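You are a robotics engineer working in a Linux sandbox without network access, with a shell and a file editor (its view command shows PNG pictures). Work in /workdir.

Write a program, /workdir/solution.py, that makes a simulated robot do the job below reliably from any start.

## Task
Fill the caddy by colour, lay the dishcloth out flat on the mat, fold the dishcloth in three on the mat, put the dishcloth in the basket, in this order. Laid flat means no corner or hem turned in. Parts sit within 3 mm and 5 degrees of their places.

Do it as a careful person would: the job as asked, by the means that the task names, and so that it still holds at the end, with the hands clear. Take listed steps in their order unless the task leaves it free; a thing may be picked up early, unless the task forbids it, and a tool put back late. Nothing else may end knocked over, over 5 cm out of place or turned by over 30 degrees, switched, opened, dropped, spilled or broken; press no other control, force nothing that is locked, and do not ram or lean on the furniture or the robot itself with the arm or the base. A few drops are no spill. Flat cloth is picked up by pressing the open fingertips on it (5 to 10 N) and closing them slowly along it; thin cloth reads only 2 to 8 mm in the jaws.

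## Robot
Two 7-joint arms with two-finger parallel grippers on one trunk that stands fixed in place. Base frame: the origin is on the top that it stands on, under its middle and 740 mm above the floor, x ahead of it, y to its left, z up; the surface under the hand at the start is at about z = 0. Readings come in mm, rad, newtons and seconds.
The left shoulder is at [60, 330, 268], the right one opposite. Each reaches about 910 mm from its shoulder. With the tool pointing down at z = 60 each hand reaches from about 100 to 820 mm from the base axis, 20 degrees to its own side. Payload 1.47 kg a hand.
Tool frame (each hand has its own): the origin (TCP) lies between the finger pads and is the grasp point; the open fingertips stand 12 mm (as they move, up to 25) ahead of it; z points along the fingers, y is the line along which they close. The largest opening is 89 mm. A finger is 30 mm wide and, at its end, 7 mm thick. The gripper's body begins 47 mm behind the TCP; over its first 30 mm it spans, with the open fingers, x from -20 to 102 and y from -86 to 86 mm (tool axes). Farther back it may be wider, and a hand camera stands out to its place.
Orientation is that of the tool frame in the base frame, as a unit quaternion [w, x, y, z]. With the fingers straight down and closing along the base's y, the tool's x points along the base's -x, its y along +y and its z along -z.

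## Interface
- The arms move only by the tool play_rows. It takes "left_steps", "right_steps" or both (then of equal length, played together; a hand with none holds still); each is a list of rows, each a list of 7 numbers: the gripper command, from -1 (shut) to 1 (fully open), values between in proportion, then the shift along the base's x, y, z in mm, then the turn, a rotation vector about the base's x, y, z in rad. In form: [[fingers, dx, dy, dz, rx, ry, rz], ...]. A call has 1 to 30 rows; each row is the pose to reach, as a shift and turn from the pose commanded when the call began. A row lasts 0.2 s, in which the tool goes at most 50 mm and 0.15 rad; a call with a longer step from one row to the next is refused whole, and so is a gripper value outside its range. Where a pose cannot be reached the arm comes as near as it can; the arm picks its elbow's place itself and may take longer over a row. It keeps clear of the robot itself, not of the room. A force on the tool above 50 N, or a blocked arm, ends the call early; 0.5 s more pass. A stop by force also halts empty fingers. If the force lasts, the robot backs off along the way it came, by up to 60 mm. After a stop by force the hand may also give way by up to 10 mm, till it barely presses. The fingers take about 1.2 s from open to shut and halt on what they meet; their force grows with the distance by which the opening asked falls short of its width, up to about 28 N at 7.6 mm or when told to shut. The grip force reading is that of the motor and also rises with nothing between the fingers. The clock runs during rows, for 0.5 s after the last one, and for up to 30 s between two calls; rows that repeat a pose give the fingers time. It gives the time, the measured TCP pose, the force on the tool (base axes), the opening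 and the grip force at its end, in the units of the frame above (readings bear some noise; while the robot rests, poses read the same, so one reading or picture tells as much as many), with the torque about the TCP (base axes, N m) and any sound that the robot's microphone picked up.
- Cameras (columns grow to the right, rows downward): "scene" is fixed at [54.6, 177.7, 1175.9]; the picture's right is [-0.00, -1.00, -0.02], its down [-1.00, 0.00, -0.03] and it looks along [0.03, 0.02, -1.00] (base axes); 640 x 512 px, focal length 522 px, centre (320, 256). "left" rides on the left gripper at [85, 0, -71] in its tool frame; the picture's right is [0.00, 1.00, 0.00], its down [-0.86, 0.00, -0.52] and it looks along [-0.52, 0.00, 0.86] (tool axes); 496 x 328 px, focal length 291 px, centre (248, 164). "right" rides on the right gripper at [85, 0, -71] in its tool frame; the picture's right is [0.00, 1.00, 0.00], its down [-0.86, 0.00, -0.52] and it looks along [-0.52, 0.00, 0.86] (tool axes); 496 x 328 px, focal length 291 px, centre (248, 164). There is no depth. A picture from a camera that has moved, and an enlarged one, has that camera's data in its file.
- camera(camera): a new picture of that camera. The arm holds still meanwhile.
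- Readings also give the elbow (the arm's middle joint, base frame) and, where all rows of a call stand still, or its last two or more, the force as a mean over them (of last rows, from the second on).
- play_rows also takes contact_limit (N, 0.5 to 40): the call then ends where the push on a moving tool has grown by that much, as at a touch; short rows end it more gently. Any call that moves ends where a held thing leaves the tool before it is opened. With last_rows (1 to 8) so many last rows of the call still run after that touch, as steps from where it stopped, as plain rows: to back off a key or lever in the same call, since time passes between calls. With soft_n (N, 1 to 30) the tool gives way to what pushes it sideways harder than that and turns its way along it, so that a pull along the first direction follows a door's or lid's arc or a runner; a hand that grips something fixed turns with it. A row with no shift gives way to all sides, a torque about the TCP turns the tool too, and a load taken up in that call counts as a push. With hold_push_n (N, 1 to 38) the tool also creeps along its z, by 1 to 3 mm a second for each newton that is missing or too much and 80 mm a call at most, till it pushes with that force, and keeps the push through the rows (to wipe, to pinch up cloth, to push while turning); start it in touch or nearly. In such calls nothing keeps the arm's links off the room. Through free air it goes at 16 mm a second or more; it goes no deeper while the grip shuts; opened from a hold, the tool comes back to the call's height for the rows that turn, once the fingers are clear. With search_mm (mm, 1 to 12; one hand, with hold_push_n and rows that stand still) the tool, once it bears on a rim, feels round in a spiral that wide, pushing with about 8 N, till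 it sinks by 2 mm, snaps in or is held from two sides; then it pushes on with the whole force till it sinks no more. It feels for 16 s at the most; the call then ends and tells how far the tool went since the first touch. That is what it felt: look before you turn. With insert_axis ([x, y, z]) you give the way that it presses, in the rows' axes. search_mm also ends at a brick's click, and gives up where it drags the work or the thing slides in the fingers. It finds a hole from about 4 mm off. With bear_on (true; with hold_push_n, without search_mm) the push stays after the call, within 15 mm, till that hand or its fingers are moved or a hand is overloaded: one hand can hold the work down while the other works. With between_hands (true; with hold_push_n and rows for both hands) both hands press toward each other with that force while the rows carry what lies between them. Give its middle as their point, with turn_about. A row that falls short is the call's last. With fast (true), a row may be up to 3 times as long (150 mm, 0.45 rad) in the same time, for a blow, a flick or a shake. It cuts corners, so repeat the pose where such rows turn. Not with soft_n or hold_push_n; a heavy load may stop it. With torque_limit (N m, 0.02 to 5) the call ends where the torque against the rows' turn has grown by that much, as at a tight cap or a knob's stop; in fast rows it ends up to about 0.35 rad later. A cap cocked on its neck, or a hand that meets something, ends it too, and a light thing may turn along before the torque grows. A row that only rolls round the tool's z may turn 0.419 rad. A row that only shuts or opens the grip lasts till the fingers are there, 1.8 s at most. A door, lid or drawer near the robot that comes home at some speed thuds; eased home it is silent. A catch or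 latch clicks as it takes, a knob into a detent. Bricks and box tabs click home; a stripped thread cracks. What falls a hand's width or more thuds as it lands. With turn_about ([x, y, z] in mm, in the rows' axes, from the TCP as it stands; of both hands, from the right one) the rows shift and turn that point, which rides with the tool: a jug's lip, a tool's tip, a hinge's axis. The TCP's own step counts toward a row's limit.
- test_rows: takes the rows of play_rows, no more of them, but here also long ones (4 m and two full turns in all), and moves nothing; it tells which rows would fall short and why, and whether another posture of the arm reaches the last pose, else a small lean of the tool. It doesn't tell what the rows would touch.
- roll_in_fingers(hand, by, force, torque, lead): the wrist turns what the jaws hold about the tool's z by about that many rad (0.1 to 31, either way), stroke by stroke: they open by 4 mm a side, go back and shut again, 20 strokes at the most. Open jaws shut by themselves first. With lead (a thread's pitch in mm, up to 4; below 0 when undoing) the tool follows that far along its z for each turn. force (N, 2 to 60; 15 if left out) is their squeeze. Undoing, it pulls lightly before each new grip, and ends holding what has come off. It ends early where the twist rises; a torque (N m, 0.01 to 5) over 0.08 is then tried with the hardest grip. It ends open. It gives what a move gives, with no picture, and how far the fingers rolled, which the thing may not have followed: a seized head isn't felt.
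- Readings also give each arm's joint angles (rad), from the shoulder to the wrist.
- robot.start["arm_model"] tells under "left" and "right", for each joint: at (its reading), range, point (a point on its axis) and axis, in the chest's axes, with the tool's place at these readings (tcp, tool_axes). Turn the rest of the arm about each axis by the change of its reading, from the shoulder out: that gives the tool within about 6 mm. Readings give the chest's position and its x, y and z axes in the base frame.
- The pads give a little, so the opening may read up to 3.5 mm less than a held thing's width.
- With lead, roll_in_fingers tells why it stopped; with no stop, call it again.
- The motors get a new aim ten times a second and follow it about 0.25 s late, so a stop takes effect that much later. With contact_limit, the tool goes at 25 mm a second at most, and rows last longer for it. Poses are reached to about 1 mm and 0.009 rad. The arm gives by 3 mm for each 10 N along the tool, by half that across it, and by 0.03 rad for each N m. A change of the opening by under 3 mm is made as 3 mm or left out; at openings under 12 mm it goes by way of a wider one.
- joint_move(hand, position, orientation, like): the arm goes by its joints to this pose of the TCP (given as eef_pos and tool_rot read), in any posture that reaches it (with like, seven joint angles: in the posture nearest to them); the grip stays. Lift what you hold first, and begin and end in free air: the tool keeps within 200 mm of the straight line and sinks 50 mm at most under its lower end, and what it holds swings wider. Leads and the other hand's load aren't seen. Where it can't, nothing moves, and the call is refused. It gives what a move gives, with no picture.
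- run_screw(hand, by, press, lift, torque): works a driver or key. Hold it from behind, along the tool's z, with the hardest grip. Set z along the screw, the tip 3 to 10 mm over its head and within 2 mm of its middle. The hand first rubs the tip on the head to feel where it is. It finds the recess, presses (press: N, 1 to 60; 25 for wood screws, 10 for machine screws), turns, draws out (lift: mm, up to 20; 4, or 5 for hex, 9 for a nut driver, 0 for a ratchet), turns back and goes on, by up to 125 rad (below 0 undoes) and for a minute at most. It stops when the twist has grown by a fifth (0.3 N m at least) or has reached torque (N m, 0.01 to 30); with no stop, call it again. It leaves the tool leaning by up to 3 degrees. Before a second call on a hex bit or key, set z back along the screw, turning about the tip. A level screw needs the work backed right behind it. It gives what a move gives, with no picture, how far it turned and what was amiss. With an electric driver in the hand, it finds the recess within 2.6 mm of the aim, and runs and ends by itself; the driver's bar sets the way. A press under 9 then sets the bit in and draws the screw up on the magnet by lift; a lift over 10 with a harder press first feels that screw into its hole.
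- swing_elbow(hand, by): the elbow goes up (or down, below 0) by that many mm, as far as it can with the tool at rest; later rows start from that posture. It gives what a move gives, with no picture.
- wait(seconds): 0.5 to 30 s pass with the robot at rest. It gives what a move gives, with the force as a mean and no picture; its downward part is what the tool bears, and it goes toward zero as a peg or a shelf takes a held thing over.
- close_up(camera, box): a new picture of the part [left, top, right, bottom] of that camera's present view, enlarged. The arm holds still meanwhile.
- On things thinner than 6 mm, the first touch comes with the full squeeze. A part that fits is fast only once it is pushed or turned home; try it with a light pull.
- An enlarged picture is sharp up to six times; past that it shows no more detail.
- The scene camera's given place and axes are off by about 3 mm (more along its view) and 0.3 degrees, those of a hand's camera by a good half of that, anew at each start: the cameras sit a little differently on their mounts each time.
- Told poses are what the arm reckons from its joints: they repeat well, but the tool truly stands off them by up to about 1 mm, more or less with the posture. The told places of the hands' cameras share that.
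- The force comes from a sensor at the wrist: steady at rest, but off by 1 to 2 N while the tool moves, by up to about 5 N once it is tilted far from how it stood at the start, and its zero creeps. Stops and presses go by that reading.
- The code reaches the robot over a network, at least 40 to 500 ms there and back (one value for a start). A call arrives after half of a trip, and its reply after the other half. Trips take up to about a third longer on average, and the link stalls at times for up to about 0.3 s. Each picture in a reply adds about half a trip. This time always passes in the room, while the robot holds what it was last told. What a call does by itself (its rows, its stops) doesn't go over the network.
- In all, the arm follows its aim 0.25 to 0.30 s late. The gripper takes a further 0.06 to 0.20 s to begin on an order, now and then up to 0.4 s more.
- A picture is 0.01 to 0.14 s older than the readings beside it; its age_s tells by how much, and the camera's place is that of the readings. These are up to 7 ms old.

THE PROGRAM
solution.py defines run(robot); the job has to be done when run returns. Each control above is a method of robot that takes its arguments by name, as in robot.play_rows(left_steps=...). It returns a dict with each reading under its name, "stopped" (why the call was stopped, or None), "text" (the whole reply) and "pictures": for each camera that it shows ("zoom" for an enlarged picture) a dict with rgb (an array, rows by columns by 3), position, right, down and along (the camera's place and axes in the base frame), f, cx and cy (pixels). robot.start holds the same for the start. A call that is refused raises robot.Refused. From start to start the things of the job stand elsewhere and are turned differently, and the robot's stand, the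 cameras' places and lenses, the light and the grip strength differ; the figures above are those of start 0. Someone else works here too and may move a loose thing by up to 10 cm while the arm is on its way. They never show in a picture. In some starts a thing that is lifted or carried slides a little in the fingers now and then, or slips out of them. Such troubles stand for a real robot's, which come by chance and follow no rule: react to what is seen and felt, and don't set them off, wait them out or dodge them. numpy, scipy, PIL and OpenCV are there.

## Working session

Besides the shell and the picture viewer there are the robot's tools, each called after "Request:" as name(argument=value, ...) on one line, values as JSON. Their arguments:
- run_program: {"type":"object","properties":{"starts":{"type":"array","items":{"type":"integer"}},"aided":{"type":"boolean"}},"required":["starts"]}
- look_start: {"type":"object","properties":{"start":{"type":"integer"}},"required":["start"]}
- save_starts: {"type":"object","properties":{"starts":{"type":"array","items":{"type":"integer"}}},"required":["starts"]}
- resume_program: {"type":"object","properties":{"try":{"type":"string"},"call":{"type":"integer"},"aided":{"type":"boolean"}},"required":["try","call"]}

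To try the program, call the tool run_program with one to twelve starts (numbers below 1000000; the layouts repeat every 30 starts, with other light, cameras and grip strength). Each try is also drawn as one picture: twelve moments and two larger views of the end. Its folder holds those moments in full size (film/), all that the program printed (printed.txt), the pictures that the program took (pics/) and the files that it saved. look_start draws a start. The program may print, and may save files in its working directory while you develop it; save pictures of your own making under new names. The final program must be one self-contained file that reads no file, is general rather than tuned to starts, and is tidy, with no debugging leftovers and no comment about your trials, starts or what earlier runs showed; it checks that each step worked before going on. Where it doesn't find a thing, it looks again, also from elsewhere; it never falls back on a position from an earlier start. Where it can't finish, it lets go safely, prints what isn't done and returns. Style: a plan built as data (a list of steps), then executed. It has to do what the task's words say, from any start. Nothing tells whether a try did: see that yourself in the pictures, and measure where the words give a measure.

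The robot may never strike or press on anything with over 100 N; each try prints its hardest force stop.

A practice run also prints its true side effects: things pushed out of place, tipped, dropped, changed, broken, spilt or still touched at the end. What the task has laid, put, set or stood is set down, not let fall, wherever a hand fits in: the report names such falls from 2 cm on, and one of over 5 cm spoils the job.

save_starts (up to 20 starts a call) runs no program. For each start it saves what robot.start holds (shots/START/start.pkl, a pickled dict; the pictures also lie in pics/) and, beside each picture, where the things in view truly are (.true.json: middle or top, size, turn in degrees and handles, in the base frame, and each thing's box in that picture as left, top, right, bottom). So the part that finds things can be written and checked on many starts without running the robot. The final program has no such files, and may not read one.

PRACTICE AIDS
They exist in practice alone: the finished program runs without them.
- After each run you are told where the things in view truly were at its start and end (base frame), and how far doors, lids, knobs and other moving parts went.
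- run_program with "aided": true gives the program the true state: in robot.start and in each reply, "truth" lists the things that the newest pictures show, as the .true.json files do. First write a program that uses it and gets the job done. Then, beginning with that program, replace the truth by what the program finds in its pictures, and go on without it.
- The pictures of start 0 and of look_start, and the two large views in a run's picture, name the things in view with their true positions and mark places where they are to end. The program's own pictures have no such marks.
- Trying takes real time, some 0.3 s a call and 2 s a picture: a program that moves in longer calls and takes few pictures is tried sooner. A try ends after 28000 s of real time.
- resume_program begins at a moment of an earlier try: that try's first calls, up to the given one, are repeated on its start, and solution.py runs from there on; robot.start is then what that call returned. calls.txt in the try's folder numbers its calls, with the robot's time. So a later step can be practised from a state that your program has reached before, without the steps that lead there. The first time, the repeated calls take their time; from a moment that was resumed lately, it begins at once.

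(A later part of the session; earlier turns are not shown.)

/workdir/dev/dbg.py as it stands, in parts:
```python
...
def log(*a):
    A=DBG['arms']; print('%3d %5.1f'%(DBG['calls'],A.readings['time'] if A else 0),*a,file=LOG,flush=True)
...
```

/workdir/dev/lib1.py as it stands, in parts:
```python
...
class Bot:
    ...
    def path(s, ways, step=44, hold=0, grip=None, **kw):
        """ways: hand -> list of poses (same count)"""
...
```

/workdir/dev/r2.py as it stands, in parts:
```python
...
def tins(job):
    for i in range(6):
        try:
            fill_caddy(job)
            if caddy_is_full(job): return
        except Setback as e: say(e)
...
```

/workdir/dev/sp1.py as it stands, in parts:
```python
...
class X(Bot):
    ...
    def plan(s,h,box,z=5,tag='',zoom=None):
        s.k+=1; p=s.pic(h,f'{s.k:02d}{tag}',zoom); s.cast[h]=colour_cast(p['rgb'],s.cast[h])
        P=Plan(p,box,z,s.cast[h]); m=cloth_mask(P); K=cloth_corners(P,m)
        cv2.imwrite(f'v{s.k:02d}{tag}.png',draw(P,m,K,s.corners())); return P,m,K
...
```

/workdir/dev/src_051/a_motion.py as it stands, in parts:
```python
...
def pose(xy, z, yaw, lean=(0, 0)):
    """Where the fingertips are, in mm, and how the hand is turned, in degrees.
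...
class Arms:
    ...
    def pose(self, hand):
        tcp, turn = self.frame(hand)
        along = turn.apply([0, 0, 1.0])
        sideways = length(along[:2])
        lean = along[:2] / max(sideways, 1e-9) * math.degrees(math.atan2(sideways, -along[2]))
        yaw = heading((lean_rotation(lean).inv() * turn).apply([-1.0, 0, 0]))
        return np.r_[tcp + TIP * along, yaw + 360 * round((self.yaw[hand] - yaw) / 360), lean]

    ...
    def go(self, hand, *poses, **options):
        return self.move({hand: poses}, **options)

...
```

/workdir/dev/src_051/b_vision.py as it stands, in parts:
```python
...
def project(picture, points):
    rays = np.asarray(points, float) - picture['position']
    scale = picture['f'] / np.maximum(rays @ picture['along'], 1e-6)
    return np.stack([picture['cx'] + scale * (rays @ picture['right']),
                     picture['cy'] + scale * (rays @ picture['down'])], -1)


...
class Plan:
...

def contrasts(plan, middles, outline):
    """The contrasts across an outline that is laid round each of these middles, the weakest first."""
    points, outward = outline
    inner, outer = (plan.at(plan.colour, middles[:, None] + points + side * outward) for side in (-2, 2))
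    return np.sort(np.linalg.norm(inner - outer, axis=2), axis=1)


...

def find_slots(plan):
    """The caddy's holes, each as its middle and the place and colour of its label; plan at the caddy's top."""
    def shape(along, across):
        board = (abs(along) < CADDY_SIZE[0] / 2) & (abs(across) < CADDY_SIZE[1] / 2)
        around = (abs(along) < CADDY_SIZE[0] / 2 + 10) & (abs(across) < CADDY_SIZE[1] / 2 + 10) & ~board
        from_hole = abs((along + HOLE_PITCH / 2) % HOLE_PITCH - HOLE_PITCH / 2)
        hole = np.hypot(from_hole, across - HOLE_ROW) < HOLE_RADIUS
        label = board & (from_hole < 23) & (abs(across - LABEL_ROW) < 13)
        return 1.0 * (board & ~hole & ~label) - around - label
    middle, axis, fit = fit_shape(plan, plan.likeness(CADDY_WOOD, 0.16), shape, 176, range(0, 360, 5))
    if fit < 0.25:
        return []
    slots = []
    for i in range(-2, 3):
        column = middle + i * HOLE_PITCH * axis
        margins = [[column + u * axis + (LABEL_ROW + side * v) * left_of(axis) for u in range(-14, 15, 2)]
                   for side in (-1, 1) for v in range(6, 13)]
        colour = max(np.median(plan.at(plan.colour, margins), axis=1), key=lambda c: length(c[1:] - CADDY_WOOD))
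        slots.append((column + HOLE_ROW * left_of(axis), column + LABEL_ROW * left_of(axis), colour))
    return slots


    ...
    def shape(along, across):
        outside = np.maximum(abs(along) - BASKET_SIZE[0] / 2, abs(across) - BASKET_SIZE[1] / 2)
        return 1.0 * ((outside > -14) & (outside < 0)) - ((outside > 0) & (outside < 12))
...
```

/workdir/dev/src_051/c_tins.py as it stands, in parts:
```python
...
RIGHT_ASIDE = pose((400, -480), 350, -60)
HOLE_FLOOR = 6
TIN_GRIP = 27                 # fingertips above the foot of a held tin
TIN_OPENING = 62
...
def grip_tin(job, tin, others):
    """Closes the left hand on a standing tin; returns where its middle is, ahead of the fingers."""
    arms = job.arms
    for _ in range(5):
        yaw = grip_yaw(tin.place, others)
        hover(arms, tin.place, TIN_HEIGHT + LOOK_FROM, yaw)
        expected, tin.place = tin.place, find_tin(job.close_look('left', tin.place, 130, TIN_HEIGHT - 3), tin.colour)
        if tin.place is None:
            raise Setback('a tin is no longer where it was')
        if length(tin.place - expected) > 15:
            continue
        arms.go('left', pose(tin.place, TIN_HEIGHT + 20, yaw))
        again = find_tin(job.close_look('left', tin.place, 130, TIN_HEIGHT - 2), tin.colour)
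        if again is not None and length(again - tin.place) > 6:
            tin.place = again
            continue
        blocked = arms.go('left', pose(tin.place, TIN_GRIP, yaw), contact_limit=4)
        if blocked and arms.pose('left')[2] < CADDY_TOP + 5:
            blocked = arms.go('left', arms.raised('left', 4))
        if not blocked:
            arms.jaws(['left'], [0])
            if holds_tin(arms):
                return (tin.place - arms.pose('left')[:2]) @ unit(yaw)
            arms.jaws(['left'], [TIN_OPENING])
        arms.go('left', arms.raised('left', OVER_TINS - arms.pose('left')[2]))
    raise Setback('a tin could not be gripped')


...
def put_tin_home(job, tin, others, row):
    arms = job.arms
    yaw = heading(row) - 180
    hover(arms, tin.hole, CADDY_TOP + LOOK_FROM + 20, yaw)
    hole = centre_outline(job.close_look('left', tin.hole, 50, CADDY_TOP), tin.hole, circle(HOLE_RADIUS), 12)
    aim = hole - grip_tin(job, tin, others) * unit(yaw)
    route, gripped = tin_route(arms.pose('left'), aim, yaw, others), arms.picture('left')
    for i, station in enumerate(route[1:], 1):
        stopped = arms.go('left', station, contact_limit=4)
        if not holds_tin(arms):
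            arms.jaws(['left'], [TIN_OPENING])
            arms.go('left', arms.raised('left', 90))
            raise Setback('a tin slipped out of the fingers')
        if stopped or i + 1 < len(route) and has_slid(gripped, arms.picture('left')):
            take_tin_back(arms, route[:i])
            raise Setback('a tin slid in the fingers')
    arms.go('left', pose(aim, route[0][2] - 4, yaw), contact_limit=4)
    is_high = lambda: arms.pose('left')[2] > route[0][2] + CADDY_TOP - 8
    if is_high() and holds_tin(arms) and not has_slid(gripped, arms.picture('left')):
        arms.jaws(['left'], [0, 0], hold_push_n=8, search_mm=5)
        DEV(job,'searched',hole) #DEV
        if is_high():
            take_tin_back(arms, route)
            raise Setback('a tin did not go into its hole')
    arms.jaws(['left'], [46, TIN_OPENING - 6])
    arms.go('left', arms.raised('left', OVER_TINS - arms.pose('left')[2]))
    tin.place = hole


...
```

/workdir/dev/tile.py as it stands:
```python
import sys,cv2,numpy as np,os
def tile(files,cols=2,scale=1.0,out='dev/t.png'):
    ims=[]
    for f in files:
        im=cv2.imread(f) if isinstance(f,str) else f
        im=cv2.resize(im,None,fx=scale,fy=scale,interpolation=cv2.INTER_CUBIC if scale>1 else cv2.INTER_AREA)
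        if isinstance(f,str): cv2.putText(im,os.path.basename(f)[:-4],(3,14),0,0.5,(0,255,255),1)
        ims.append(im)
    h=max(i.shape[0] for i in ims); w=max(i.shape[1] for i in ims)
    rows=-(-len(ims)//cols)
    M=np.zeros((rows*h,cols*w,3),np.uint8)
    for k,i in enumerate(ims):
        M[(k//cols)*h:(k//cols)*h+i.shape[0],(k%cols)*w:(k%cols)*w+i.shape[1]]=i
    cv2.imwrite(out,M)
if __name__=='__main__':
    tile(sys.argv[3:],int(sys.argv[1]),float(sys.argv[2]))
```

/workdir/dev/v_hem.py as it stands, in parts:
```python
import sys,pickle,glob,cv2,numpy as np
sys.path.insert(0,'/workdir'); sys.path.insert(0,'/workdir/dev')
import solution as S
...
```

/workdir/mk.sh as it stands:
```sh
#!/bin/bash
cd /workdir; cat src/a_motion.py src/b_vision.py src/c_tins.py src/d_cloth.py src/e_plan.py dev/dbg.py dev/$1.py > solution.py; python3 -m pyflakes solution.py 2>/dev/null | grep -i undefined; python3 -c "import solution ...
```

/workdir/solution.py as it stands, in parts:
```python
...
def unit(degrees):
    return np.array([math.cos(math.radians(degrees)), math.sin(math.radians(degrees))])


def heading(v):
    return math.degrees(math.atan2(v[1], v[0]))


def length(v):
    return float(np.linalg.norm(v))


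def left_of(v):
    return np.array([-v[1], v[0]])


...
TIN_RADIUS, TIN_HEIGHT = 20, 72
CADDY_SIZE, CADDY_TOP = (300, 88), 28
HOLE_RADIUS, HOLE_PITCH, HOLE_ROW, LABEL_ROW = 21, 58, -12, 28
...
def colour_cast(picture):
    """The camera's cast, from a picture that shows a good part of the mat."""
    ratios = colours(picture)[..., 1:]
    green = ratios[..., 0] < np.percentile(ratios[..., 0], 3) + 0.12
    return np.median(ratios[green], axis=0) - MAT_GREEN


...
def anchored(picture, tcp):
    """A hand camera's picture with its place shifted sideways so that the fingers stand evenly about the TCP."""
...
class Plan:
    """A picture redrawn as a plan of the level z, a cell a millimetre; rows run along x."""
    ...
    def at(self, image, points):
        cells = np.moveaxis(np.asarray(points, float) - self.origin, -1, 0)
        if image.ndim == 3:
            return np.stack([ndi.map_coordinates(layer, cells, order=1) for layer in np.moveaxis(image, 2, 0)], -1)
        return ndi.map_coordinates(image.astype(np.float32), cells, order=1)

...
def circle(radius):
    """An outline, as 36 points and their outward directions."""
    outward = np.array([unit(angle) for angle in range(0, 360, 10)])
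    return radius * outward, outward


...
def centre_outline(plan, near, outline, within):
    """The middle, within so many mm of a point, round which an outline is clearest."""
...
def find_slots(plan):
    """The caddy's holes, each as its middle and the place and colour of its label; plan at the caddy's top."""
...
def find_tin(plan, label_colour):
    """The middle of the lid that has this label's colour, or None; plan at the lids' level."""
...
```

```bash
cd /workdir; cat > dev/e1.py <<'E'
import sys,pickle,glob,re,numpy as np
sys.path.insert(0,'/workdir')
for d in sorted(glob.glob('runs/%s_start*'%sys.argv[1])):
    L=open(d+'/log.txt').read().split('\n')
    p,t=pickle.load(open(sorted(glob.glob(d+'/*survey_caddy*.pkl'))[0],'rb'))
    T={x['name']:np.array(x['centre'][:2]) for x in t if isinstance(x,dict) and 'tin' in x['name']}
    out=[];g=None
    for i,l in enumerate(L):
        m=re.match(r' *(\d+) +[\d.]+ (jaws|move) left \[(.*?)\] F \[(.*?)\] gap ([\d.]+)',l)
        if not m: continue
        P=np.array(m.group(3).split(),float); gap=float(m.group(5)); n=int(m.group(1))
        if n>135: break
        if m.group(2)=='jaws' and 36<gap<41 and 'hold' not in l:
            fs=[f for f in sorted(glob.glob(d+'/*grip_tin*.pkl')) if int(f.split('/')[-1][:3])<n]
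            p,t=pickle.load(open(fs[-1],'rb'))
            T={x['name']:np.array(x['centre'][:2]) for x in t if isinstance(x,dict) and 'tin' in x['name']}
            C=[np.array(x['centre'][:2]) for x in t if isinstance(x,dict) and 'caddy' in x['name']][0]
            name=min(T,key=lambda k:np.linalg.norm(T[k]-P[:2])); g=(name,T[name][0]-P[0],C); last=None
        elif g and m.group(2)=='move' and 56<P[2]<66 and gap<41: last=P
        elif g and m.group(2)=='move' and P[2]<56 and last is not None and gap<41:
            hx=g[2][0]+58*round((last[0]-g[2][0])/58)
            out.append('%s %+.1f %+.1f%s'%(g[0][:3],last[0]+g[1]-hx,last[1]-(g[2][1]-12),'*' if P[2]>45 else ' ')); g=None
    print(d[9:],' | '.join(out))
E
python3 dev/e1.py 052; python3 dev/e1.py 047
```

```text
start31 jas +0.8 -0.3  | cam +0.1 +0.3  | roo +1.2 -0.6  | ass -1.3 +0.5  | min +0.2 -0.6 
start32 jas -0.1 +0.3  | cam -1.2 +0.3  | roo -0.1 +0.5  | ass -0.8 +0.9  | min +0.3 +0.7 
start33 jas +1.7 -1.1  | cam +0.6 -0.4  | roo -19.4 +100.6* | roo +2.9 -0.4* | ass -10.6 +60.6  | ass +0.8 -0.8 
start35 jas +1.7 -1.1  | cam +0.7 +0.4  | roo +1.1 -1.0  | ass +0.4 -0.7  | min -0.1 -0.4 
start38 jas +0.4 +0.1  | cam -0.8 -0.5  | roo +1.4 +0.6* | ass -1.0 -0.1  | min +0.2 -0.1 
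start39 jas +0.7 +0.0  | cam +0.0 -0.5  | roo -0.3 -0.5  | ass +28.7 +120.0  | ass +2.7 -0.8* | min -1.1 +0.5 
start41 jas +0.5 -0.1  | cam +1.1 -0.1  | roo +0.8 -0.7  | ass +2.7 +0.5* | min +0.8 +2.4 
start42 jas +1.1 -0.3  | cam -1.9 +0.0  | roo +0.7 -0.8  | ass -1.1 -0.5  | min +0.4 -0.1 
start43 jas +0.9 -2.1  | cam +1.3 +0.0  | roo +0.7 -0.4  | ass +1.3 -0.4* | min +0.4 +1.4 
start44 jas +0.4 +0.3  | cam -1.3 -0.1  | roo +0.9 +1.3  | ass -1.0 +0.7  | min -0.2 -0.7 
start46 jas +0.0 -0.7  | cam -0.6 -0.4  | roo -0.4 -1.1  | ass -1.0 +0.7  | min -0.5 -0.9 
start47 jas +1.2 -0.8  | cam +1.6 +0.3  | roo +2.1 +0.7  | ass +2.6 +1.8* | min +1.1 +3.4 
start1 jas -1.1 +1.7  | cam -0.7 +1.2  | roo +0.2 -0.1  | ass -0.7 +0.5  | min +0.3 +0.5 
start12 jas +1.2 -0.1  | cam -2.2 -0.4  | roo +0.9 -0.3  | ass -0.7 -0.3  | min +0.2 -0.3 
start3 jas +1.2 -0.2  | cam -0.6 +0.4  | roo +0.7 +0.5  | ass +3.2 +0.5* | min +0.9 +1.4 
start5 jas +1.4 -0.2  | cam +1.1 -0.6  | roo +1.6 +0.0  | ass -0.1 -1.0  | min -0.3 -0.2 
```

```bash
cd /workdir; cat > dev/e2.py <<'E'
import sys,pickle,glob,re,numpy as np
sys.path.insert(0,'/workdir')
from solution import *
def tcp_of(p):
    # tool frame from camera axes
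    r,d,a=(np.array(p[k]) for k in ('right','down','along'))
    y=r; x=-0.857*d-0.515*a; z=-0.515*d+0.857*a
    return np.array(p['position'])-85*x+71*z
def cases(run):
  for d in sorted(glob.glob('runs/%s_start*'%run)):
    p,t=pickle.load(open(sorted(glob.glob(d+'/*survey_caddy*.pkl'))[0],'rb'))
    cast=colour_cast(p); slots=find_slots(Plan(p,cast,(260,-130),(260,290),CADDY_TOP))
    fs=sorted(glob.glob(d+'/*put_tin_home*.pkl')+glob.glob(d+'/*grip_tin*.pkl'))
    for i,f in enumerate(fs[:-1]):
        if 'put_tin' in f and 'grip_tin' in fs[i+1]:
            j=i+1
            while j+1<len(fs) and 'grip_tin' in fs[j+1]: j+=1
            yield d[9:],cast,slots,f,fs[j-1],fs[j]
if __name__=='__main__':
  last=None
  for name,cast,slots,fh,ft,ft2 in cases(sys.argv[1]):
    if name!=last: print(); print(name,end=' '); last=name
    p,t=pickle.load(open(fh,'rb')); tcp=tcp_of(p)
    C=[x for x in t if x['name']=='tea caddy'][0]; ax=unit(C['yaw']-90); c=np.array(C['centre'][:2])
    k=round((tcp[:2]-c)@ax/58); true=c+58*k*ax-12*left_of(ax); slot=slots[int(np.argmin([length(s[0]-true) for s in slots]))]
    hole=centre_outline(Plan(anchored(p,tcp),cast,true,50,CADDY_TOP),true,circle(HOLE_RADIUS),12)
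    p,t=pickle.load(open(ft,'rb')); tcp=tcp_of(p)
    T=min([x for x in t if x['name'].endswith('tin')],key=lambda x:length(x['centre'][:2]-tcp[:2])); tt=np.array(T['centre'][:2])
    e=find_tin(Plan(anchored(p,tcp),cast,tt,130,TIN_HEIGHT-3),slot[2])
    print('| %s h%+.1f t%+.1f'%(T['name'][:3],(hole-true)[0],(e-tt)[0] if e is not None else 99),end=' ')
E
python3 dev/e2.py 052
```

```text
start31 | jas h-1.8 t-1.8 | cam h-1.5 t-1.0 | roo h-1.5 t-3.0 | ass h-1.5 t-0.5 | min h-1.8 t-1.5 
start32 | jas h-0.5 t-0.8 | cam h-0.5 t+0.5 | roo h-0.5 t-1.0 | ass h-0.5 t+0.2 | min h-0.5 t-0.2 
start33 | jas h+1.8 t+0.2 | cam h+1.5 t+1.0 | roo h+1.5 t+0.0 | roo h+1.8 t-1.0 | ass h+1.5 t-0.5 | ass h+1.0 t-0.5 | min h+1.2 t+1.2 
start35 | jas h-3.0 t-3.8 | cam h-3.0 t-3.8 | roo h-3.2 t-4.2 | ass h-3.2 t-2.8 | min h-3.2 t-3.0 
start38 | jas h-2.5 t-2.5 | cam h-2.5 t-2.0 | roo h-2.2 t-4.0 | ass h-2.5 t-1.2 | min h-2.2 t-2.2 | min h-2.5 t-2.5 
start39 | jas h-2.5 t-3.0 | cam h-1.8 t-1.8 | roo h-2.0 t-2.2 | ass h-2.2 t-2.0 | ass h-2.2 t-4.5 | min h-2.0 t-2.0 
start41 | jas h+0.0 t-1.0 | cam h+0.2 t-0.8 | roo h-0.5 t-1.2 | ass h-0.2 t-3.0 | min h-0.2 t-0.2 
start42 | jas h-4.0 t-4.2 | cam h-3.8 t-2.0 | roo h-3.8 t-4.2 | ass h-3.5 t-2.5 | min h-3.5 t-3.8 
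start43 | jas h-2.8 t-3.2 | cam h-2.8 t-3.0 | roo h-3.0 t-3.2 | ass h-2.5 t-4.0 | min h-2.2 t-3.0 
start44 | jas h-0.5 t-0.8 | cam h-0.5 t+0.8 | roo h-0.5 t-1.2 | ass h-0.2 t+0.5 | min h+0.2 t-0.5 
start46 | jas h-2.2 t-2.2 | cam h-2.0 t-1.5 | roo h-2.2 t-2.0 | roo h-2.0 t+99.0 | roo h-2.0 t+99.0 | ass h-2.0 t-1.0 | min h-2.0 t-1.8 
start47 | jas h+0.2 t-1.0 | cam h+0.8 t-0.8 | roo h+0.5 t-1.0 | ass h+0.8 t-2.5 | min h+1.2 t+0.0 
```

```bash
cd /workdir; cat > dev/e3.py <<'E'
import sys
sys.path.insert(0,'/workdir/dev')
from e2 import *
from tile import tile
ims=[]
for name,cast,slots,fh,ft,ft2 in cases('052'):
    p,t=pickle.load(open(ft,'rb')); tcp=tcp_of(p)
    T=min([x for x in t if x['name'].endswith('tin')],key=lambda x:length(x['centre'][:2]-tcp[:2])); tt=np.array(T['centre'][:2])
    if name in('start31','start41','start47','start38') :
      for f in (ft,ft2):
        p,t=pickle.load(open(f,'rb')); tcp=tcp_of(p)
        if T['name'][:3] not in ('ass','roo'): continue
        xy=tt+(np.indices((240,240)).transpose(1,2,0)-120)*0.3
        px=project(anchored(p,tcp),np.dstack([xy,np.full(xy.shape[:2],69)])).astype(np.float32)-0.5
        im=cv2.remap(p['rgb'][...,::-1].copy(),px,None,cv2.INTER_CUBIC)[::-1,::-1].copy()
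        im=(255*(im/255.)**0.6).astype(np.uint8)
        cv2.putText(im,name+T['name'][:3],(3,14),0,0.5,(0,255,255),1); ims.append(im)
tile(ims,8,1.0)
E
python3 dev/e3.py
```

```text
(no output)
```

View /workdir/dev/t.png

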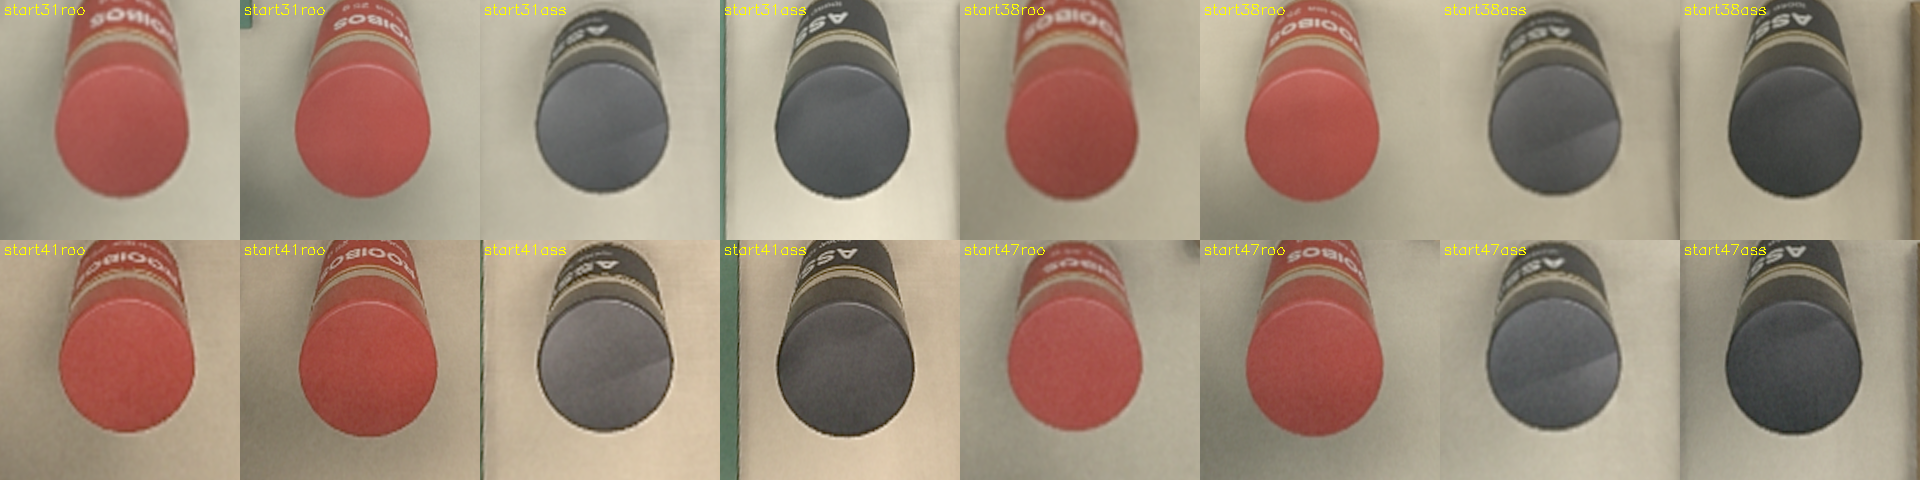

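```bash
cd /workdir; cat > dev/e4.py <<'E'
import sys
sys.path.insert(0,'/workdir/dev')
from e2 import *
D=[]
for run in ('052','047'):
  for name,cast,slots,fh,ft,ft2 in cases(run):
    p,t=pickle.load(open(fh,'rb')); tcp=tcp_of(p)
    C=[x for x in t if x['name']=='tea caddy'][0]; ax=unit(C['yaw']-90); c=np.array(C['centre'][:2])
    if length(c-[295,-225])>0.5: continue
    k=round((tcp[:2]-c)@ax/58); true=c+58*k*ax-12*left_of(ax); slot=slots[int(np.argmin([length(s[0]-true) for s in slots]))]
    ph=anchored(p,tcp)
    p,t=pickle.load(open(ft,'rb')); tcp=tcp_of(p)
    T=min([x for x in t if x['name'].endswith('tin')],key=lambda x:length(x['centre'][:2]-tcp[:2])); tt=np.array(T['centre'][:2])
    if length(tt-tcp[:2])>15 or abs(heading(np.array(p['right'])[:2])+90)>10: continue
    D.append((name,T['name'][:3],cast,ph,true,anchored(p,tcp),tt,slot[2]))
pickle.dump(D,open('dev/tins.pkl','wb')); print(len(D))
E
python3 dev/e4.py; cat > dev/e5.py <<'E'
import sys,pickle
sys.path.insert(0,'/workdir')
from solution import *
D=pickle.load(open('dev/tins.pkl','rb'))
def con(plan,middles,outline,w):
    points,outward=outline
    inner,outer=(plan.at(plan.colour,middles[:,None]+points+side*outward) for side in (-w,w))
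    return np.sort(np.linalg.norm(inner-outer,axis=2),axis=1)
def refine(plan,near,outline,w,sl,reach=2.5):
    steps=np.arange(-reach,reach+.1,.25); m=near+np.array(list(itertools.product(steps,steps)))
    return m[np.argmax(con(plan,m,outline,w)[:,sl].mean(1))]
for z in (69,71,72):
  P=[]
  for name,tin,cast,ph,true,pt,tt,col in D:
    A=Plan(ph,cast,true,50,CADDY_TOP); B=Plan(pt,cast,tt,60,z)
    h=centre_outline(A,true,circle(21),12); e=find_tin(B,col)
    if e is not None: P.append((tin,A,B,h,e,true,tt))
  for w,sl in ((None,None),(1,slice(4,26)),(1,slice(4,36)),(1,slice(12,36)),(0.6,slice(12,36)),(0.6,slice(0,36))):
    E={}
    for tin,A,B,h,e,true,tt in P:
        if w: h=refine(A,h,circle(21),w,sl); e=refine(B,e,circle(20),w,sl)
        E.setdefault(tin,[]).append((e-tt)-(h-true))
    al=np.concatenate(list(E.values()))
    print(z,w,sl,len(al),'mean',al.mean(0).round(2),'sd',al.std(0).round(2),'range',al[:,0].min().round(1),al[:,0].max().round(1),' '.join('%s %.1f'%(k,np.mean(v,0)[0]) for k,v in E.items()))
E
python3 dev/e5.py
```

```text
64
69 None None 64 mean [-0.2  0.3] sd [1.  0.5] range -3.2 1.8 jas -0.5 cam 0.2 ass -0.4 min -0.1 roo -0.6
69 1 slice(4, 26, None) 64 mean [-0.6  0.1] sd [0.7 0.4] range -2.2 1.2 jas -0.6 cam -0.1 ass -0.9 min -0.5 roo -0.7
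69 1 slice(4, 36, None) 64 mean [-0.8  0.1] sd [0.6 0.4] range -2.2 0.8 jas -0.9 cam -0.4 ass -1.0 min -0.9 roo -0.7
69 1 slice(12, 36, None) 64 mean [-0.9  0. ] sd [0.5 0.5] range -2.0 0.8 jas -1.2 cam -0.4 ass -1.1 min -1.1 roo -0.9
69 0.6 slice(12, 36, None) 64 mean [-0.9  0. ] sd [0.5 0.5] range -2.0 0.5 jas -1.1 cam -0.5 ass -1.0 min -1.2 roo -1.0
69 0.6 slice(0, 36, None) 64 mean [-0.7  0. ] sd [0.6 0.4] range -2.0 1.0 jas -0.9 cam -0.4 ass -0.9 min -0.8 roo -0.8
71 None None 64 mean [1.1 0.3] sd [0.7 0.5] range -1.5 2.8 jas 0.6 cam 1.5 ass 1.4 min 0.9 roo 0.6
71 1 slice(4, 26, None) 64 mean [0.6 0.1] sd [0.7 0.4] range -1.0 2.2 jas 0.3 cam 1.1 ass 0.6 min 0.4 roo 0.5
71 1 slice(4, 36, None) 64 mean [0.4 0.1] sd [0.6 0.4] range -1.0 1.8 jas 0.2 cam 0.9 ass 0.2 min 0.3 roo 0.4
71 1 slice(12, 36, None) 64 mean [0.2 0.1] sd [0.5 0.5] range -0.8 1.8 jas -0.0 cam 0.7 ass 0.0 min -0.0 roo 0.3
71 0.6 slice(12, 36, None) 64 mean [0.3 0.1] sd [0.5 0.5] range -0.8 1.5 jas 0.0 cam 0.7 ass 0.1 min 0.0 roo 0.3
71 0.6 slice(0, 36, None) 64 mean [0.5 0.1] sd [0.6 0.4] range -0.8 2.0 jas 0.2 cam 0.9 ass 0.4 min 0.4 roo 0.4
72 None None 64 mean [1.6 0.3] sd [0.6 0.5] range 0.2 3.0 jas 1.2 cam 2.0 ass 1.9 min 1.5 roo 1.4
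72 1 slice(4, 26, None) 64 mean [1.2 0.1] sd [0.6 0.4] range -0.5 2.5 jas 0.9 cam 1.7 ass 1.1 min 1.1 roo 1.1
72 1 slice(4, 36, None) 64 mean [1.  0.1] sd [0.5 0.4] range -0.2 2.5 jas 0.7 cam 1.4 ass 0.8 min 0.8 roo 1.1
72 1 slice(12, 36, None) 64 mean [0.8 0.1] sd [0.5 0.5] range -0.2 2.5 jas 0.5 cam 1.3 ass 0.6 min 0.5 roo 0.9
72 0.6 slice(12, 36, None) 64 mean [0.8 0.1] sd [0.4 0.5] range 0.0 2.0 jas 0.6 cam 1.2 ass 0.7 min 0.6 roo 0.9
72 0.6 slice(0, 36, None) 64 mean [1.  0.1] sd [0.5 0.4] range -0.2 2.2 jas 0.8 cam 1.4 ass 0.9 min 0.9 roo 1.0
```

```bash
cd /workdir; python3 - <<'E'
s=open('src/b_vision.py').read()
old=s[s.index("def contrasts(plan"):s.index("def find_slots")]
new='''def contrasts(plan, middles, outline, blur=2):
    """The contrasts across an outline that is laid round each of these middles, the weakest first."""
    points, outward = outline
    inner, outer = (plan.at(plan.colour, middles[:, None] + points + side * outward) for side in (-blur, blur))
    return np.sort(np.linalg.norm(inner - outer, axis=2), axis=1)


def centre_outline(plan, near, outline, within):
    """The middle, within so many mm of a point, round which an outline is clearest; roughly, then finely."""
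    for reach, pitch, blur, counted in ((within, 1.0, 2, slice(4, 26)), (3, 0.25, 1, slice(12, None))):
        steps = np.arange(-reach, reach + pitch / 2, pitch)
        middles = near + np.array(list(itertools.product(steps, steps)))
        near = middles[np.argmax(contrasts(plan, middles, outline, blur)[:, counted].mean(1))]
    return near


'''
s=s.replace(old,new); open('src/b_vision.py','w').write(s)
s=open('src/c_tins.py').read()
s=s.replace("130, TIN_HEIGHT - 3)","130, LID_EDGE)").replace("130, TIN_HEIGHT - 2)","130, LID_EDGE)")
s=s.replace("HOLE_FLOOR = 6\n","LID_EDGE = TIN_HEIGHT - 1.5\n")
s=s.replace("""    arms.go('left', pose(aim, route[0][2] - 4, yaw), contact_limit=4)
    is_high = lambda: arms.pose('left')[2] > route[0][2] + CADDY_TOP - 8
""","""    is_high = lambda: arms.pose('left')[2] > route[0][2] + CADDY_TOP - 8
    for _ in range(2):
        if is_high():
            arms.go('left', pose(aim, route[0][2] - 4, yaw), contact_limit=4)
""")
open('src/c_tins.py','w').write(s)
E
grep -n HOLE_FLOOR src/*.py; ./mk.sh x8; python3 dev/e2.py 052 | cut -c1-150; echo; awk '$1>=135 && $1<=168' runs/052_start42/log.txt | cut -c1-150 | sed -e 's/ q .*//' | grep -v jaws | head -24; ls runs/052_start42/1[3-6]*.png
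```

```text
start31 | jas h-1.8 t-2.5 | cam h-1.8 t-2.2 | roo h-1.2 t-3.2 | ass h-1.2 t-2.2 | min h-1.5 t-2.5 
start32 | jas h+0.0 t-1.5 | cam h-0.2 t-0.5 | roo h+0.0 t-0.5 | ass h+0.0 t-1.0 | min h-0.2 t-1.0 
start33 | jas h+1.5 t-0.2 | cam h+1.2 t+0.8 | roo h+1.2 t-0.2 | roo h+1.5 t-1.0 | ass h+1.0 t+0.2 | ass h+0.8 t+0.5 | min h+1.0 t+0.5 
start35 | jas h-3.2 t-4.5 | cam h-3.8 t-4.2 | roo h-3.2 t-4.5 | ass h-3.2 t-4.2 | min h-3.2 t-4.0 
start38 | jas h-2.2 t-3.5 | cam h-2.2 t-3.2 | roo h-2.0 t-4.0 | ass h-2.2 t-2.8 | min h-2.0 t-3.2 | min h-2.2 t-3.5 
start39 | jas h-2.2 t-3.2 | cam h-2.0 t-2.5 | roo h-2.0 t-2.5 | ass h-1.8 t-3.0 | ass h-2.0 t-3.0 | min h-1.5 t-2.8 
start41 | jas h-0.2 t-1.2 | cam h-0.2 t-0.8 | roo h-0.2 t-1.5 | ass h+0.0 t-1.8 | min h+0.0 t-1.2 
start42 | jas h-4.0 t-4.5 | cam h-4.0 t-3.2 | roo h-3.2 t-4.5 | ass h-3.2 t-3.8 | min h-3.0 t-4.5 
start43 | jas h-3.0 t-4.8 | cam h-3.0 t-3.8 | roo h-2.8 t-3.5 | ass h-2.8 t-4.0 | min h-2.5 t-3.5 
start44 | jas h-0.2 t-1.0 | cam h-0.2 t-0.5 | roo h-0.2 t-1.5 | ass h+0.0 t-1.2 | min h+0.0 t-1.5 
start46 | jas h-2.2 t-3.0 | cam h-2.0 t-2.2 | roo h-1.8 t-2.0 | roo h-1.2 t+99.0 | roo h-1.5 t+99.0 | ass h-1.2 t-2.5 | min h-1.2 t-2.2 
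start47 | jas h+0.0 t-1.8 | cam h+0.5 t-1.0 | roo h+0.2 t-1.2 | ass h+0.8 t-1.2 | min h+1.0 t-0.5 

135 213.3 pic 135_survey_mat_r [[179, 338, 4], [188, -71, 4], [381, 39, 4], [175, 388, 4]] [409 222 405  50] open 0.62 top 49.0
135 213.3 ([81, 202, 252, 131, 374, 409, 1288], 0.6) [[179, 338, 4], [188, -71, 4], [381, 39, 4], [175, 388, 4]] [409 222 405  50] open 0.62 top 49.0
135 213.3 pairs [(21, array([381.,  38.]), array([176., 384.])), (77, array([381.,  38.]), array([132., 340.])), (102, array([149., -58.]), array([381
136 215.8 move right [356.4  43.  150.7 -56.7   0.1   0.1] F [-0.2  0.1  0.4] gap 45.5
137 215.8 pic 137_pinch_corner_r [[179, 338, 4], [188, -71, 4], [381, 39, 4], [175, 388, 4]] [409 222 405  50] open 0.62 top 49.0
137 215.8 corner [381.  38.] [382.  37.]
138 217.2 move right [362.2  40.2  60.4 -59.3   0.1  -0.1] F [-0.1  0.   0.3] gap 45.5
139 219.7 move right [363.3  40.4  13.7 -60.    0.    0. ] F [-0.4 -0.1  0.2] gap 45.5
142 226.0 move right [362.5  40.6  18.5 -60.   -0.1   0.3] F [-0.4 -0.2  0.1] gap 2.3
143 228.8 move right [546.7 -70.6  59.9 -50.6   0.    0. ] F [-0.7  0.1  0.3] gap 2.3
144 232.4 move left [ 332.9  246.9  150.1 -238.8   -7.2    2.2] F [-0.3  0.1  0.5] gap 45.5
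145 232.4 pic 145_pinch_corner_l [[212, 253, 4], [306, -126, 1], [554, -78, 60], [344, 271, 4]] [390 259 411 133] open 0.66 top 74.0
145 232.4 corner [339.8 271.2] [342. 275.]
146 233.8 move left [ 338.   254.8   61.5 -233.6   -0.1    0.1] F [ 0.  -0.1  0.2] gap 45.5
147 236.4 move left [ 337.8  256.5   13.2 -233.6   -0.1   -0.1] F [0.  0.1 0.3] gap 45.5
150 242.5 move left [ 337.7  256.6   20.4 -233.3    0.1    0.1] F [-0.1 -0.2  0.2] gap 0.0
150 242.5 missed left 0.0 [ 337.7  256.6   20.4 -233.3    0.1    0.1]
152 245.1 move left [ 338.6  256.1  100.5 -233.4   -2.1    0.4] F [ 0.1 -0.2  0.3] gap 29.9
153 246.2 move left [ 335.7  250.8  149.8 -238.9   -7.2    2.2] F [-0.5 -0.3 -0.2] gap 48.8
154 246.2 pic 154_pinch_corner_l [[213, 253, 4], [306, -126, 1], [554, -78, 60], [344, 271, 4]] [390 259 411 132] open 0.65 top 74.0
154 246.2 corner [342. 275.] [342. 275.]
155 247.6 move left [ 331.5  254.5   61.3 -240.7   -0.4    0.1] F [ 0.  -0.3  0.5] gap 48.8
156 250.1 move left [ 331.1  253.9   14.3 -240.8    0.2   -0.3] F [0.3 0.1 0.7] gap 48.8
159 257.2 move left [ 330.8  253.7   22.  -240.7    0.    -0.2] F [-0.1  0.1  0.1] gap 3.2
runs/052_start42/135_survey_mat_r.png
runs/052_start42/137_pinch_corner_r.png
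runs/052_start42/145_pinch_corner_l.png
runs/052_start42/154_pinch_corner_l.png
runs/052_start42/168_survey_mat_r.png
```

```bash
cd /workdir; ls runs/052_start33/1[7-9]*.png runs/052_start33/2[0-3]*.png; python3 dev/tile.py 4 0.9 runs/052_start42/{135,145,154,168}*.png runs/052_start33/{172,182,191,205}*.png
```

```text
runs/052_start33/172_survey_mat_r.png
runs/052_start33/174_pinch_corner_r.png
runs/052_start33/182_pinch_corner_l.png
runs/052_start33/191_pinch_corner_l.png
runs/052_start33/205_survey_mat_r.png
runs/052_start33/207_pinch_corner_r.png
runs/052_start33/214_pinch_corner_l.png
runs/052_start33/223_pinch_corner_l.png
runs/052_start33/232_pinch_corner_l.png
```

View /workdir/dev/t.png

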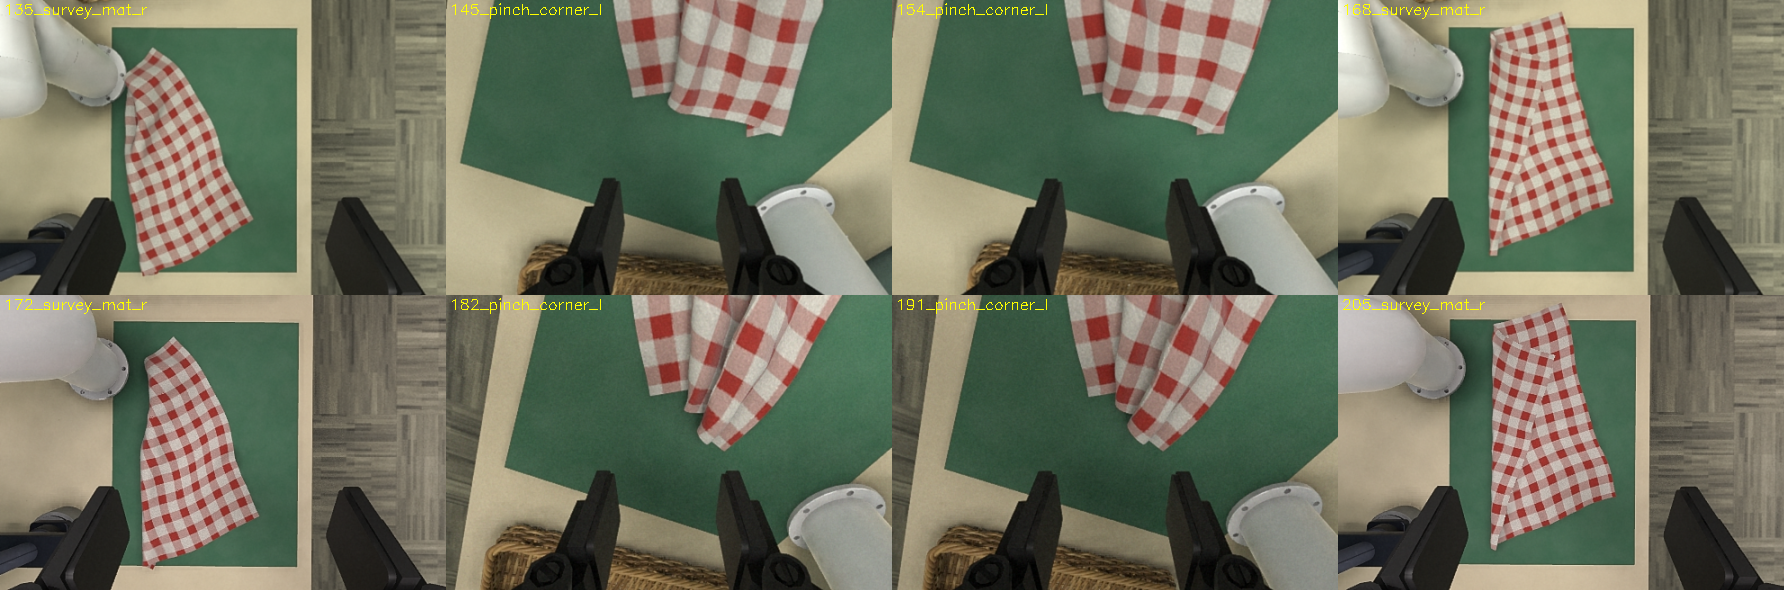

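```bash
cd /workdir; cat > dev/e6.py <<'E'
import sys
sys.path.insert(0,'/workdir/dev')
from e2 import *
import solution
for name,cast,slots,fh,ft,ft2 in cases('052'):
    if name!='start46': continue
    for f in sorted({ft,ft2}):
        if 'grip' not in f: continue
        p,t=pickle.load(open(f,'rb')); tcp=tcp_of(p)
        T=min([x for x in t if x['name'].endswith('tin')],key=lambda x:length(x['centre'][:2]-tcp[:2])); tt=np.array(T['centre'][:2])
        k={'jas':0,'cam':1,'roo':2,'ass':3,'min':4}[T['name'][:3]]
        pl=Plan(anchored(p,tcp),cast,tt,130,70.5)
        e=find_tin(pl,slots[k][2]); print(f,T['name'],tt,tcp,e,solution.find_tin.s,slots[k][2].round(2).tolist(),pl.at(pl.colour,[tt])[0].round(2).tolist())
E
python3 dev/e6.py; ls runs/052_start46/0[3-9]*png | head -40
```

```text
runs/052_start46/010_grip_tin_l.pkl jasmine tin [ 294. -133.] [ 294.1 -137.8  187.6] [ 291.8 -135.5] (np.float32(0.29050305), np.float32(0.0)) [4.329999923706055, 0.36000001430511475, -0.5899999737739563] [4.28000020980835, 0.3400000035762787, -0.5899999737739563]
runs/052_start46/012_grip_tin_l.pkl jasmine tin [ 294. -133.] [ 290.9 -136.   117.5] [ 291.5 -135.8] (np.float32(0.27981547), np.float32(0.0)) [4.329999923706055, 0.36000001430511475, -0.5899999737739563] [4.199999809265137, 0.3499999940395355, -0.6100000143051147]
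runs/052_start46/029_grip_tin_l.pkl camomile tin [ 369. -137.] [ 367.4 -141.3  187.4] [ 367.5 -139.2] (np.float32(0.2896677), np.float32(0.0)) [4.570000171661377, 0.17000000178813934, 1.149999976158142] [4.519999980926514, 0.18000000715255737, 1.1799999475479126]
runs/052_start46/031_grip_tin_l.pkl camomile tin [ 369. -137.] [ 367.  -139.6  117.2] [ 367.5 -139.8] (np.float32(0.24071944), np.float32(0.0)) [4.570000171661377, 0.17000000178813934, 1.149999976158142] [4.210000038146973, 0.20000000298023224, 1.3600000143051147]
runs/052_start46/048_grip_tin_l.pkl rooibos tin [ 132. -139.] [ 135.8 -142.7  187. ] [ 130.8 -140.8] (np.float32(0.27385995), np.float32(0.0)) [4.239999771118164, 0.8700000047683716, 0.10000000149011612] [4.110000133514404, 1.0700000524520874, 0.1599999964237213]
runs/052_start46/050_grip_tin_l.pkl rooibos tin [ 132. -139.] [ 129.1 -141.2  117.3] [ 130.2 -140.8] (np.float32(0.24332532), np.float32(0.0)) [4.239999771118164, 0.8700000047683716, 0.10000000149011612] [3.950000047683716, 1.090000033378601, 0.1899999976158142]
runs/052_start46/073_grip_tin_l.pkl assam tin [ 446. -128.] [ 445.9 -131.8  187. ] None (np.float32(0.0), 0) [4.340000152587891, -0.0, 0.03999999910593033] [3.7300000190734863, -0.05000000074505806, 0.029999999329447746]
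runs/052_start46/080_grip_tin_l.pkl assam tin [ 446. -128.] [ 445.4 -131.2  187.1] [ 444.5 -130.5] (np.float32(0.17489474), np.float32(0.0)) [4.340000152587891, -0.0, 0.03999999910593033] [3.9200000762939453, -0.019999999552965164, 0.0]
runs/052_start46/087_grip_tin_l.pkl assam tin [ 446. -128.] [ 445.9 -131.4  186.7] [ 444.5 -130.8] (np.float32(0.15861268), np.float32(0.0)) [4.340000152587891, -0.0, 0.03999999910593033] [3.8499999046325684, -0.03999999910593033, 0.019999999552965164]
runs/052_start46/089_grip_tin_l.pkl assam tin [ 446. -128.] [ 443.8 -131.6  116.9] None (np.float32(0.0), 0) [4.340000152587891, -0.0, 0.03999999910593033] [3.700000047683716, -0.029999999329447746, -0.019999999552965164]
runs/052_start46/104_grip_tin_l.pkl mint tin [ 222. -125.] [ 223.  -130.4  187.5] [ 220.8 -127.2] (np.float32(0.24795555), np.float32(0.026161393)) [4.329999923706055, -0.4300000071525574, 0.3700000047683716] [4.070000171661377, -0.7699999809265137, 0.5400000214576721]
runs/052_start46/106_grip_tin_l.pkl mint tin [ 222. -125.] [ 220.  -126.7  116.5] [ 220.5 -127.2] (np.float32(0.18173248), np.float32(0.028653484)) [4.329999923706055, -0.4300000071525574, 0.3700000047683716] [3.859999895095825, -0.8299999833106995, 0.5400000214576721]
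runs/052_start46/031_grip_tin_l.png
runs/052_start46/034_put_tin_home_l.png
runs/052_start46/036_put_tin_home_l.png
runs/052_start46/038_put_tin_home_l.png
runs/052_start46/040_put_tin_home_l.png
runs/052_start46/046_put_tin_home_l.png
runs/052_start46/048_grip_tin_l.png
runs/052_start46/050_grip_tin_l.png
runs/052_start46/053_put_tin_home_l.png
runs/052_start46/055_put_tin_home_l.png
runs/052_start46/057_put_tin_home_l.png
runs/052_start46/059_put_tin_home_l.png
runs/052_start46/061_put_tin_home_l.png
runs/052_start46/063_put_tin_home_l.png
runs/052_start46/065_put_tin_home_l.png
runs/052_start46/071_put_tin_home_l.png
runs/052_start46/073_grip_tin_l.png
runs/052_start46/076_survey_caddy_l.png
runs/052_start46/078_put_tin_home_l.png
runs/052_start46/080_grip_tin_l.png
runs/052_start46/083_survey_caddy_l.png
runs/052_start46/085_put_tin_home_l.png
runs/052_start46/087_grip_tin_l.png
runs/052_start46/089_grip_tin_l.png
runs/052_start46/092_put_tin_home_l.png
runs/052_start46/094_put_tin_home_l.png
runs/052_start46/096_put_tin_home_l.png
```

```bash
cd /workdir; cat > dev/e7.py <<'E'
import sys
sys.path.insert(0,'/workdir/dev')
from e2 import *
import solution
from multiprocessing import Pool
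def one(d):
    out=[]; slots=None
    for f in sorted(glob.glob(d+'/*survey_caddy*.pkl')+glob.glob(d+'/*grip_tin*.pkl')):
        p,t=pickle.load(open(f,'rb'))
        if not t: continue
        Ts={x['name'][:3]:x for x in t if x['name'].endswith('tin')}
        if 'survey' in f:
            cast=colour_cast(p); slots=find_slots(Plan(p,cast,(260,-130),(260,290),CADDY_TOP))
            if not slots: continue
            pl=Plan(p,cast,(260,-130),(260,290),72); ks=list(Ts)
        else:
            if not slots: continue
            tcp=tcp_of(p); k=min(Ts,key=lambda k:length(Ts[k]['centre'][:2]-tcp[:2])); ks=[k]
            pl=Plan(anchored(p,tcp),cast,tcp[:2],130,70.5)
        for k in ks:
            if Ts[k].get('tilt',0)>10: continue
            col=slots[{'jas':0,'cam':1,'roo':2,'ass':3,'min':4}[k]][2]; tt=np.array(Ts[k]['centre'][:2])
            e=find_tin(pl,col); s=solution.find_tin.s
            out.append((f[5:],'S' if 'survey' in f else 'H' if tcp[2]>150 else 'L',k,99 if e is None else length(e-tt),float(s[0]),float(s[1]),float(pl.at(pl.colour,[tt])[0][0]-col[0])))
    return out
if __name__=='__main__':
    ds=[d for d in sorted(glob.glob('runs/*')) if glob.glob(d+'/*survey_caddy*.pkl') and d[5:8]>='030']
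    R=sum(Pool(4).map(one,ds),[]); print(len(ds),len(R))
    for kind in 'SHL':
        for k in ('jas','cam','roo','ass','min'):
            r=[x for x in R if x[1]==kind and x[2]==k]; ok=[x for x in r if x[3]<12]
            print(kind,k,len(r),'none',sum(x[3]==99 for x in r),'wrong',sum(12<=x[3]<99 for x in r),'score min',np.sort([x[4] for x in ok])[:3].round(3).tolist(),'2nd max %.2f'%max(x[5] for x in r),'db %.2f..%.2f'%(min(x[6] for x in r),max(x[6] for x in r)))
    for x in R:
        if x[3]>12 and x[1]!='L': print(x)
E
nproc; time python3 dev/e7.py
```

```text
2
16 389
S jas 42 none 0 wrong 0 score min [0.291, 0.291, 0.291] 2nd max 0.02 db -0.11..0.17
S cam 42 none 0 wrong 0 score min [0.25, 0.265, 0.265] 2nd max 0.15 db 0.05..0.39
S roo 42 none 0 wrong 0 score min [0.264, 0.268, 0.283] 2nd max 0.00 db -0.07..0.40
S ass 42 none 2 wrong 0 score min [0.164, 0.166, 0.169] 2nd max 0.08 db -0.20..0.79
S min 42 none 0 wrong 0 score min [0.253, 0.259, 0.261] 2nd max 0.03 db -0.02..0.58
H jas 18 none 0 wrong 0 score min [0.283, 0.284, 0.286] 2nd max 0.00 db -0.19..-0.02
H cam 16 none 0 wrong 0 score min [0.284, 0.284, 0.284] 2nd max 0.00 db -0.17..0.09
H roo 17 none 0 wrong 0 score min [0.199, 0.202, 0.21] 2nd max 0.00 db -0.48..-0.13
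H ass 24 none 2 wrong 0 score min [0.17, 0.19, 0.192] 2nd max 0.00 db -0.62..0.11
H min 17 none 0 wrong 0 score min [0.219, 0.226, 0.226] 2nd max 0.03 db -0.40..-0.12
L jas 17 none 1 wrong 0 score min [0.219, 0.219, 0.221] 2nd max 0.00 db -0.52..-0.13
L cam 16 none 0 wrong 0 score min [0.177, 0.178, 0.187] 2nd max 0.00 db -0.55..-0.21
L roo 17 none 0 wrong 0 score min [0.161, 0.19, 0.197] 2nd max 0.00 db -0.51..-0.28
L ass 20 none 9 wrong 0 score min [0.156, 0.162, 0.168] 2nd max 0.00 db -0.85..-0.10
L min 17 none 4 wrong 0 score min [0.158, 0.165, 0.165] 2nd max 0.03 db -0.62..-0.34
('052_start43/114_survey_caddy_l.pkl', 'S', 'ass', 99, 0.1484556496143341, 0.0, 0.7444920539855957)
('052_start46/073_grip_tin_l.pkl', 'H', 'ass', 99, 0.0, 0.0, -0.6183967590332031)
('052_start46/080_grip_tin_l.pkl', 'H', 'ass', 99, 0.13774143159389496, 0.0, -0.5136463642120361)
('052_start47/112_survey_caddy_l.pkl', 'S', 'ass', 99, 0.12675656378269196, 0.0, 0.7596986293792725)
('052_start47/114_survey_caddy_l.pkl', 'S', 'min', 231.5595225854467, 0.29376107454299927, 0.0, 0.20360660552978516)
('052_start47/114_survey_caddy_l.pkl', 'S', 'ass', 114.7524509542171, 0.29011815786361694, 0.08376206457614899, -0.07926702499389648)
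('052_start47/114_survey_caddy_l.pkl', 'S', 'cam', 120.78726133164871, 0.27319908142089844, 0.008839819580316544, 0.3942403793334961)
('052_start47/114_survey_caddy_l.pkl', 'S', 'jas', 237.85302709866863, 0.2888980209827423, 0.015100963413715363, -0.11284255981445312)
real	0m30.473s
user	0m55.658s
sys	0m1.535s
```

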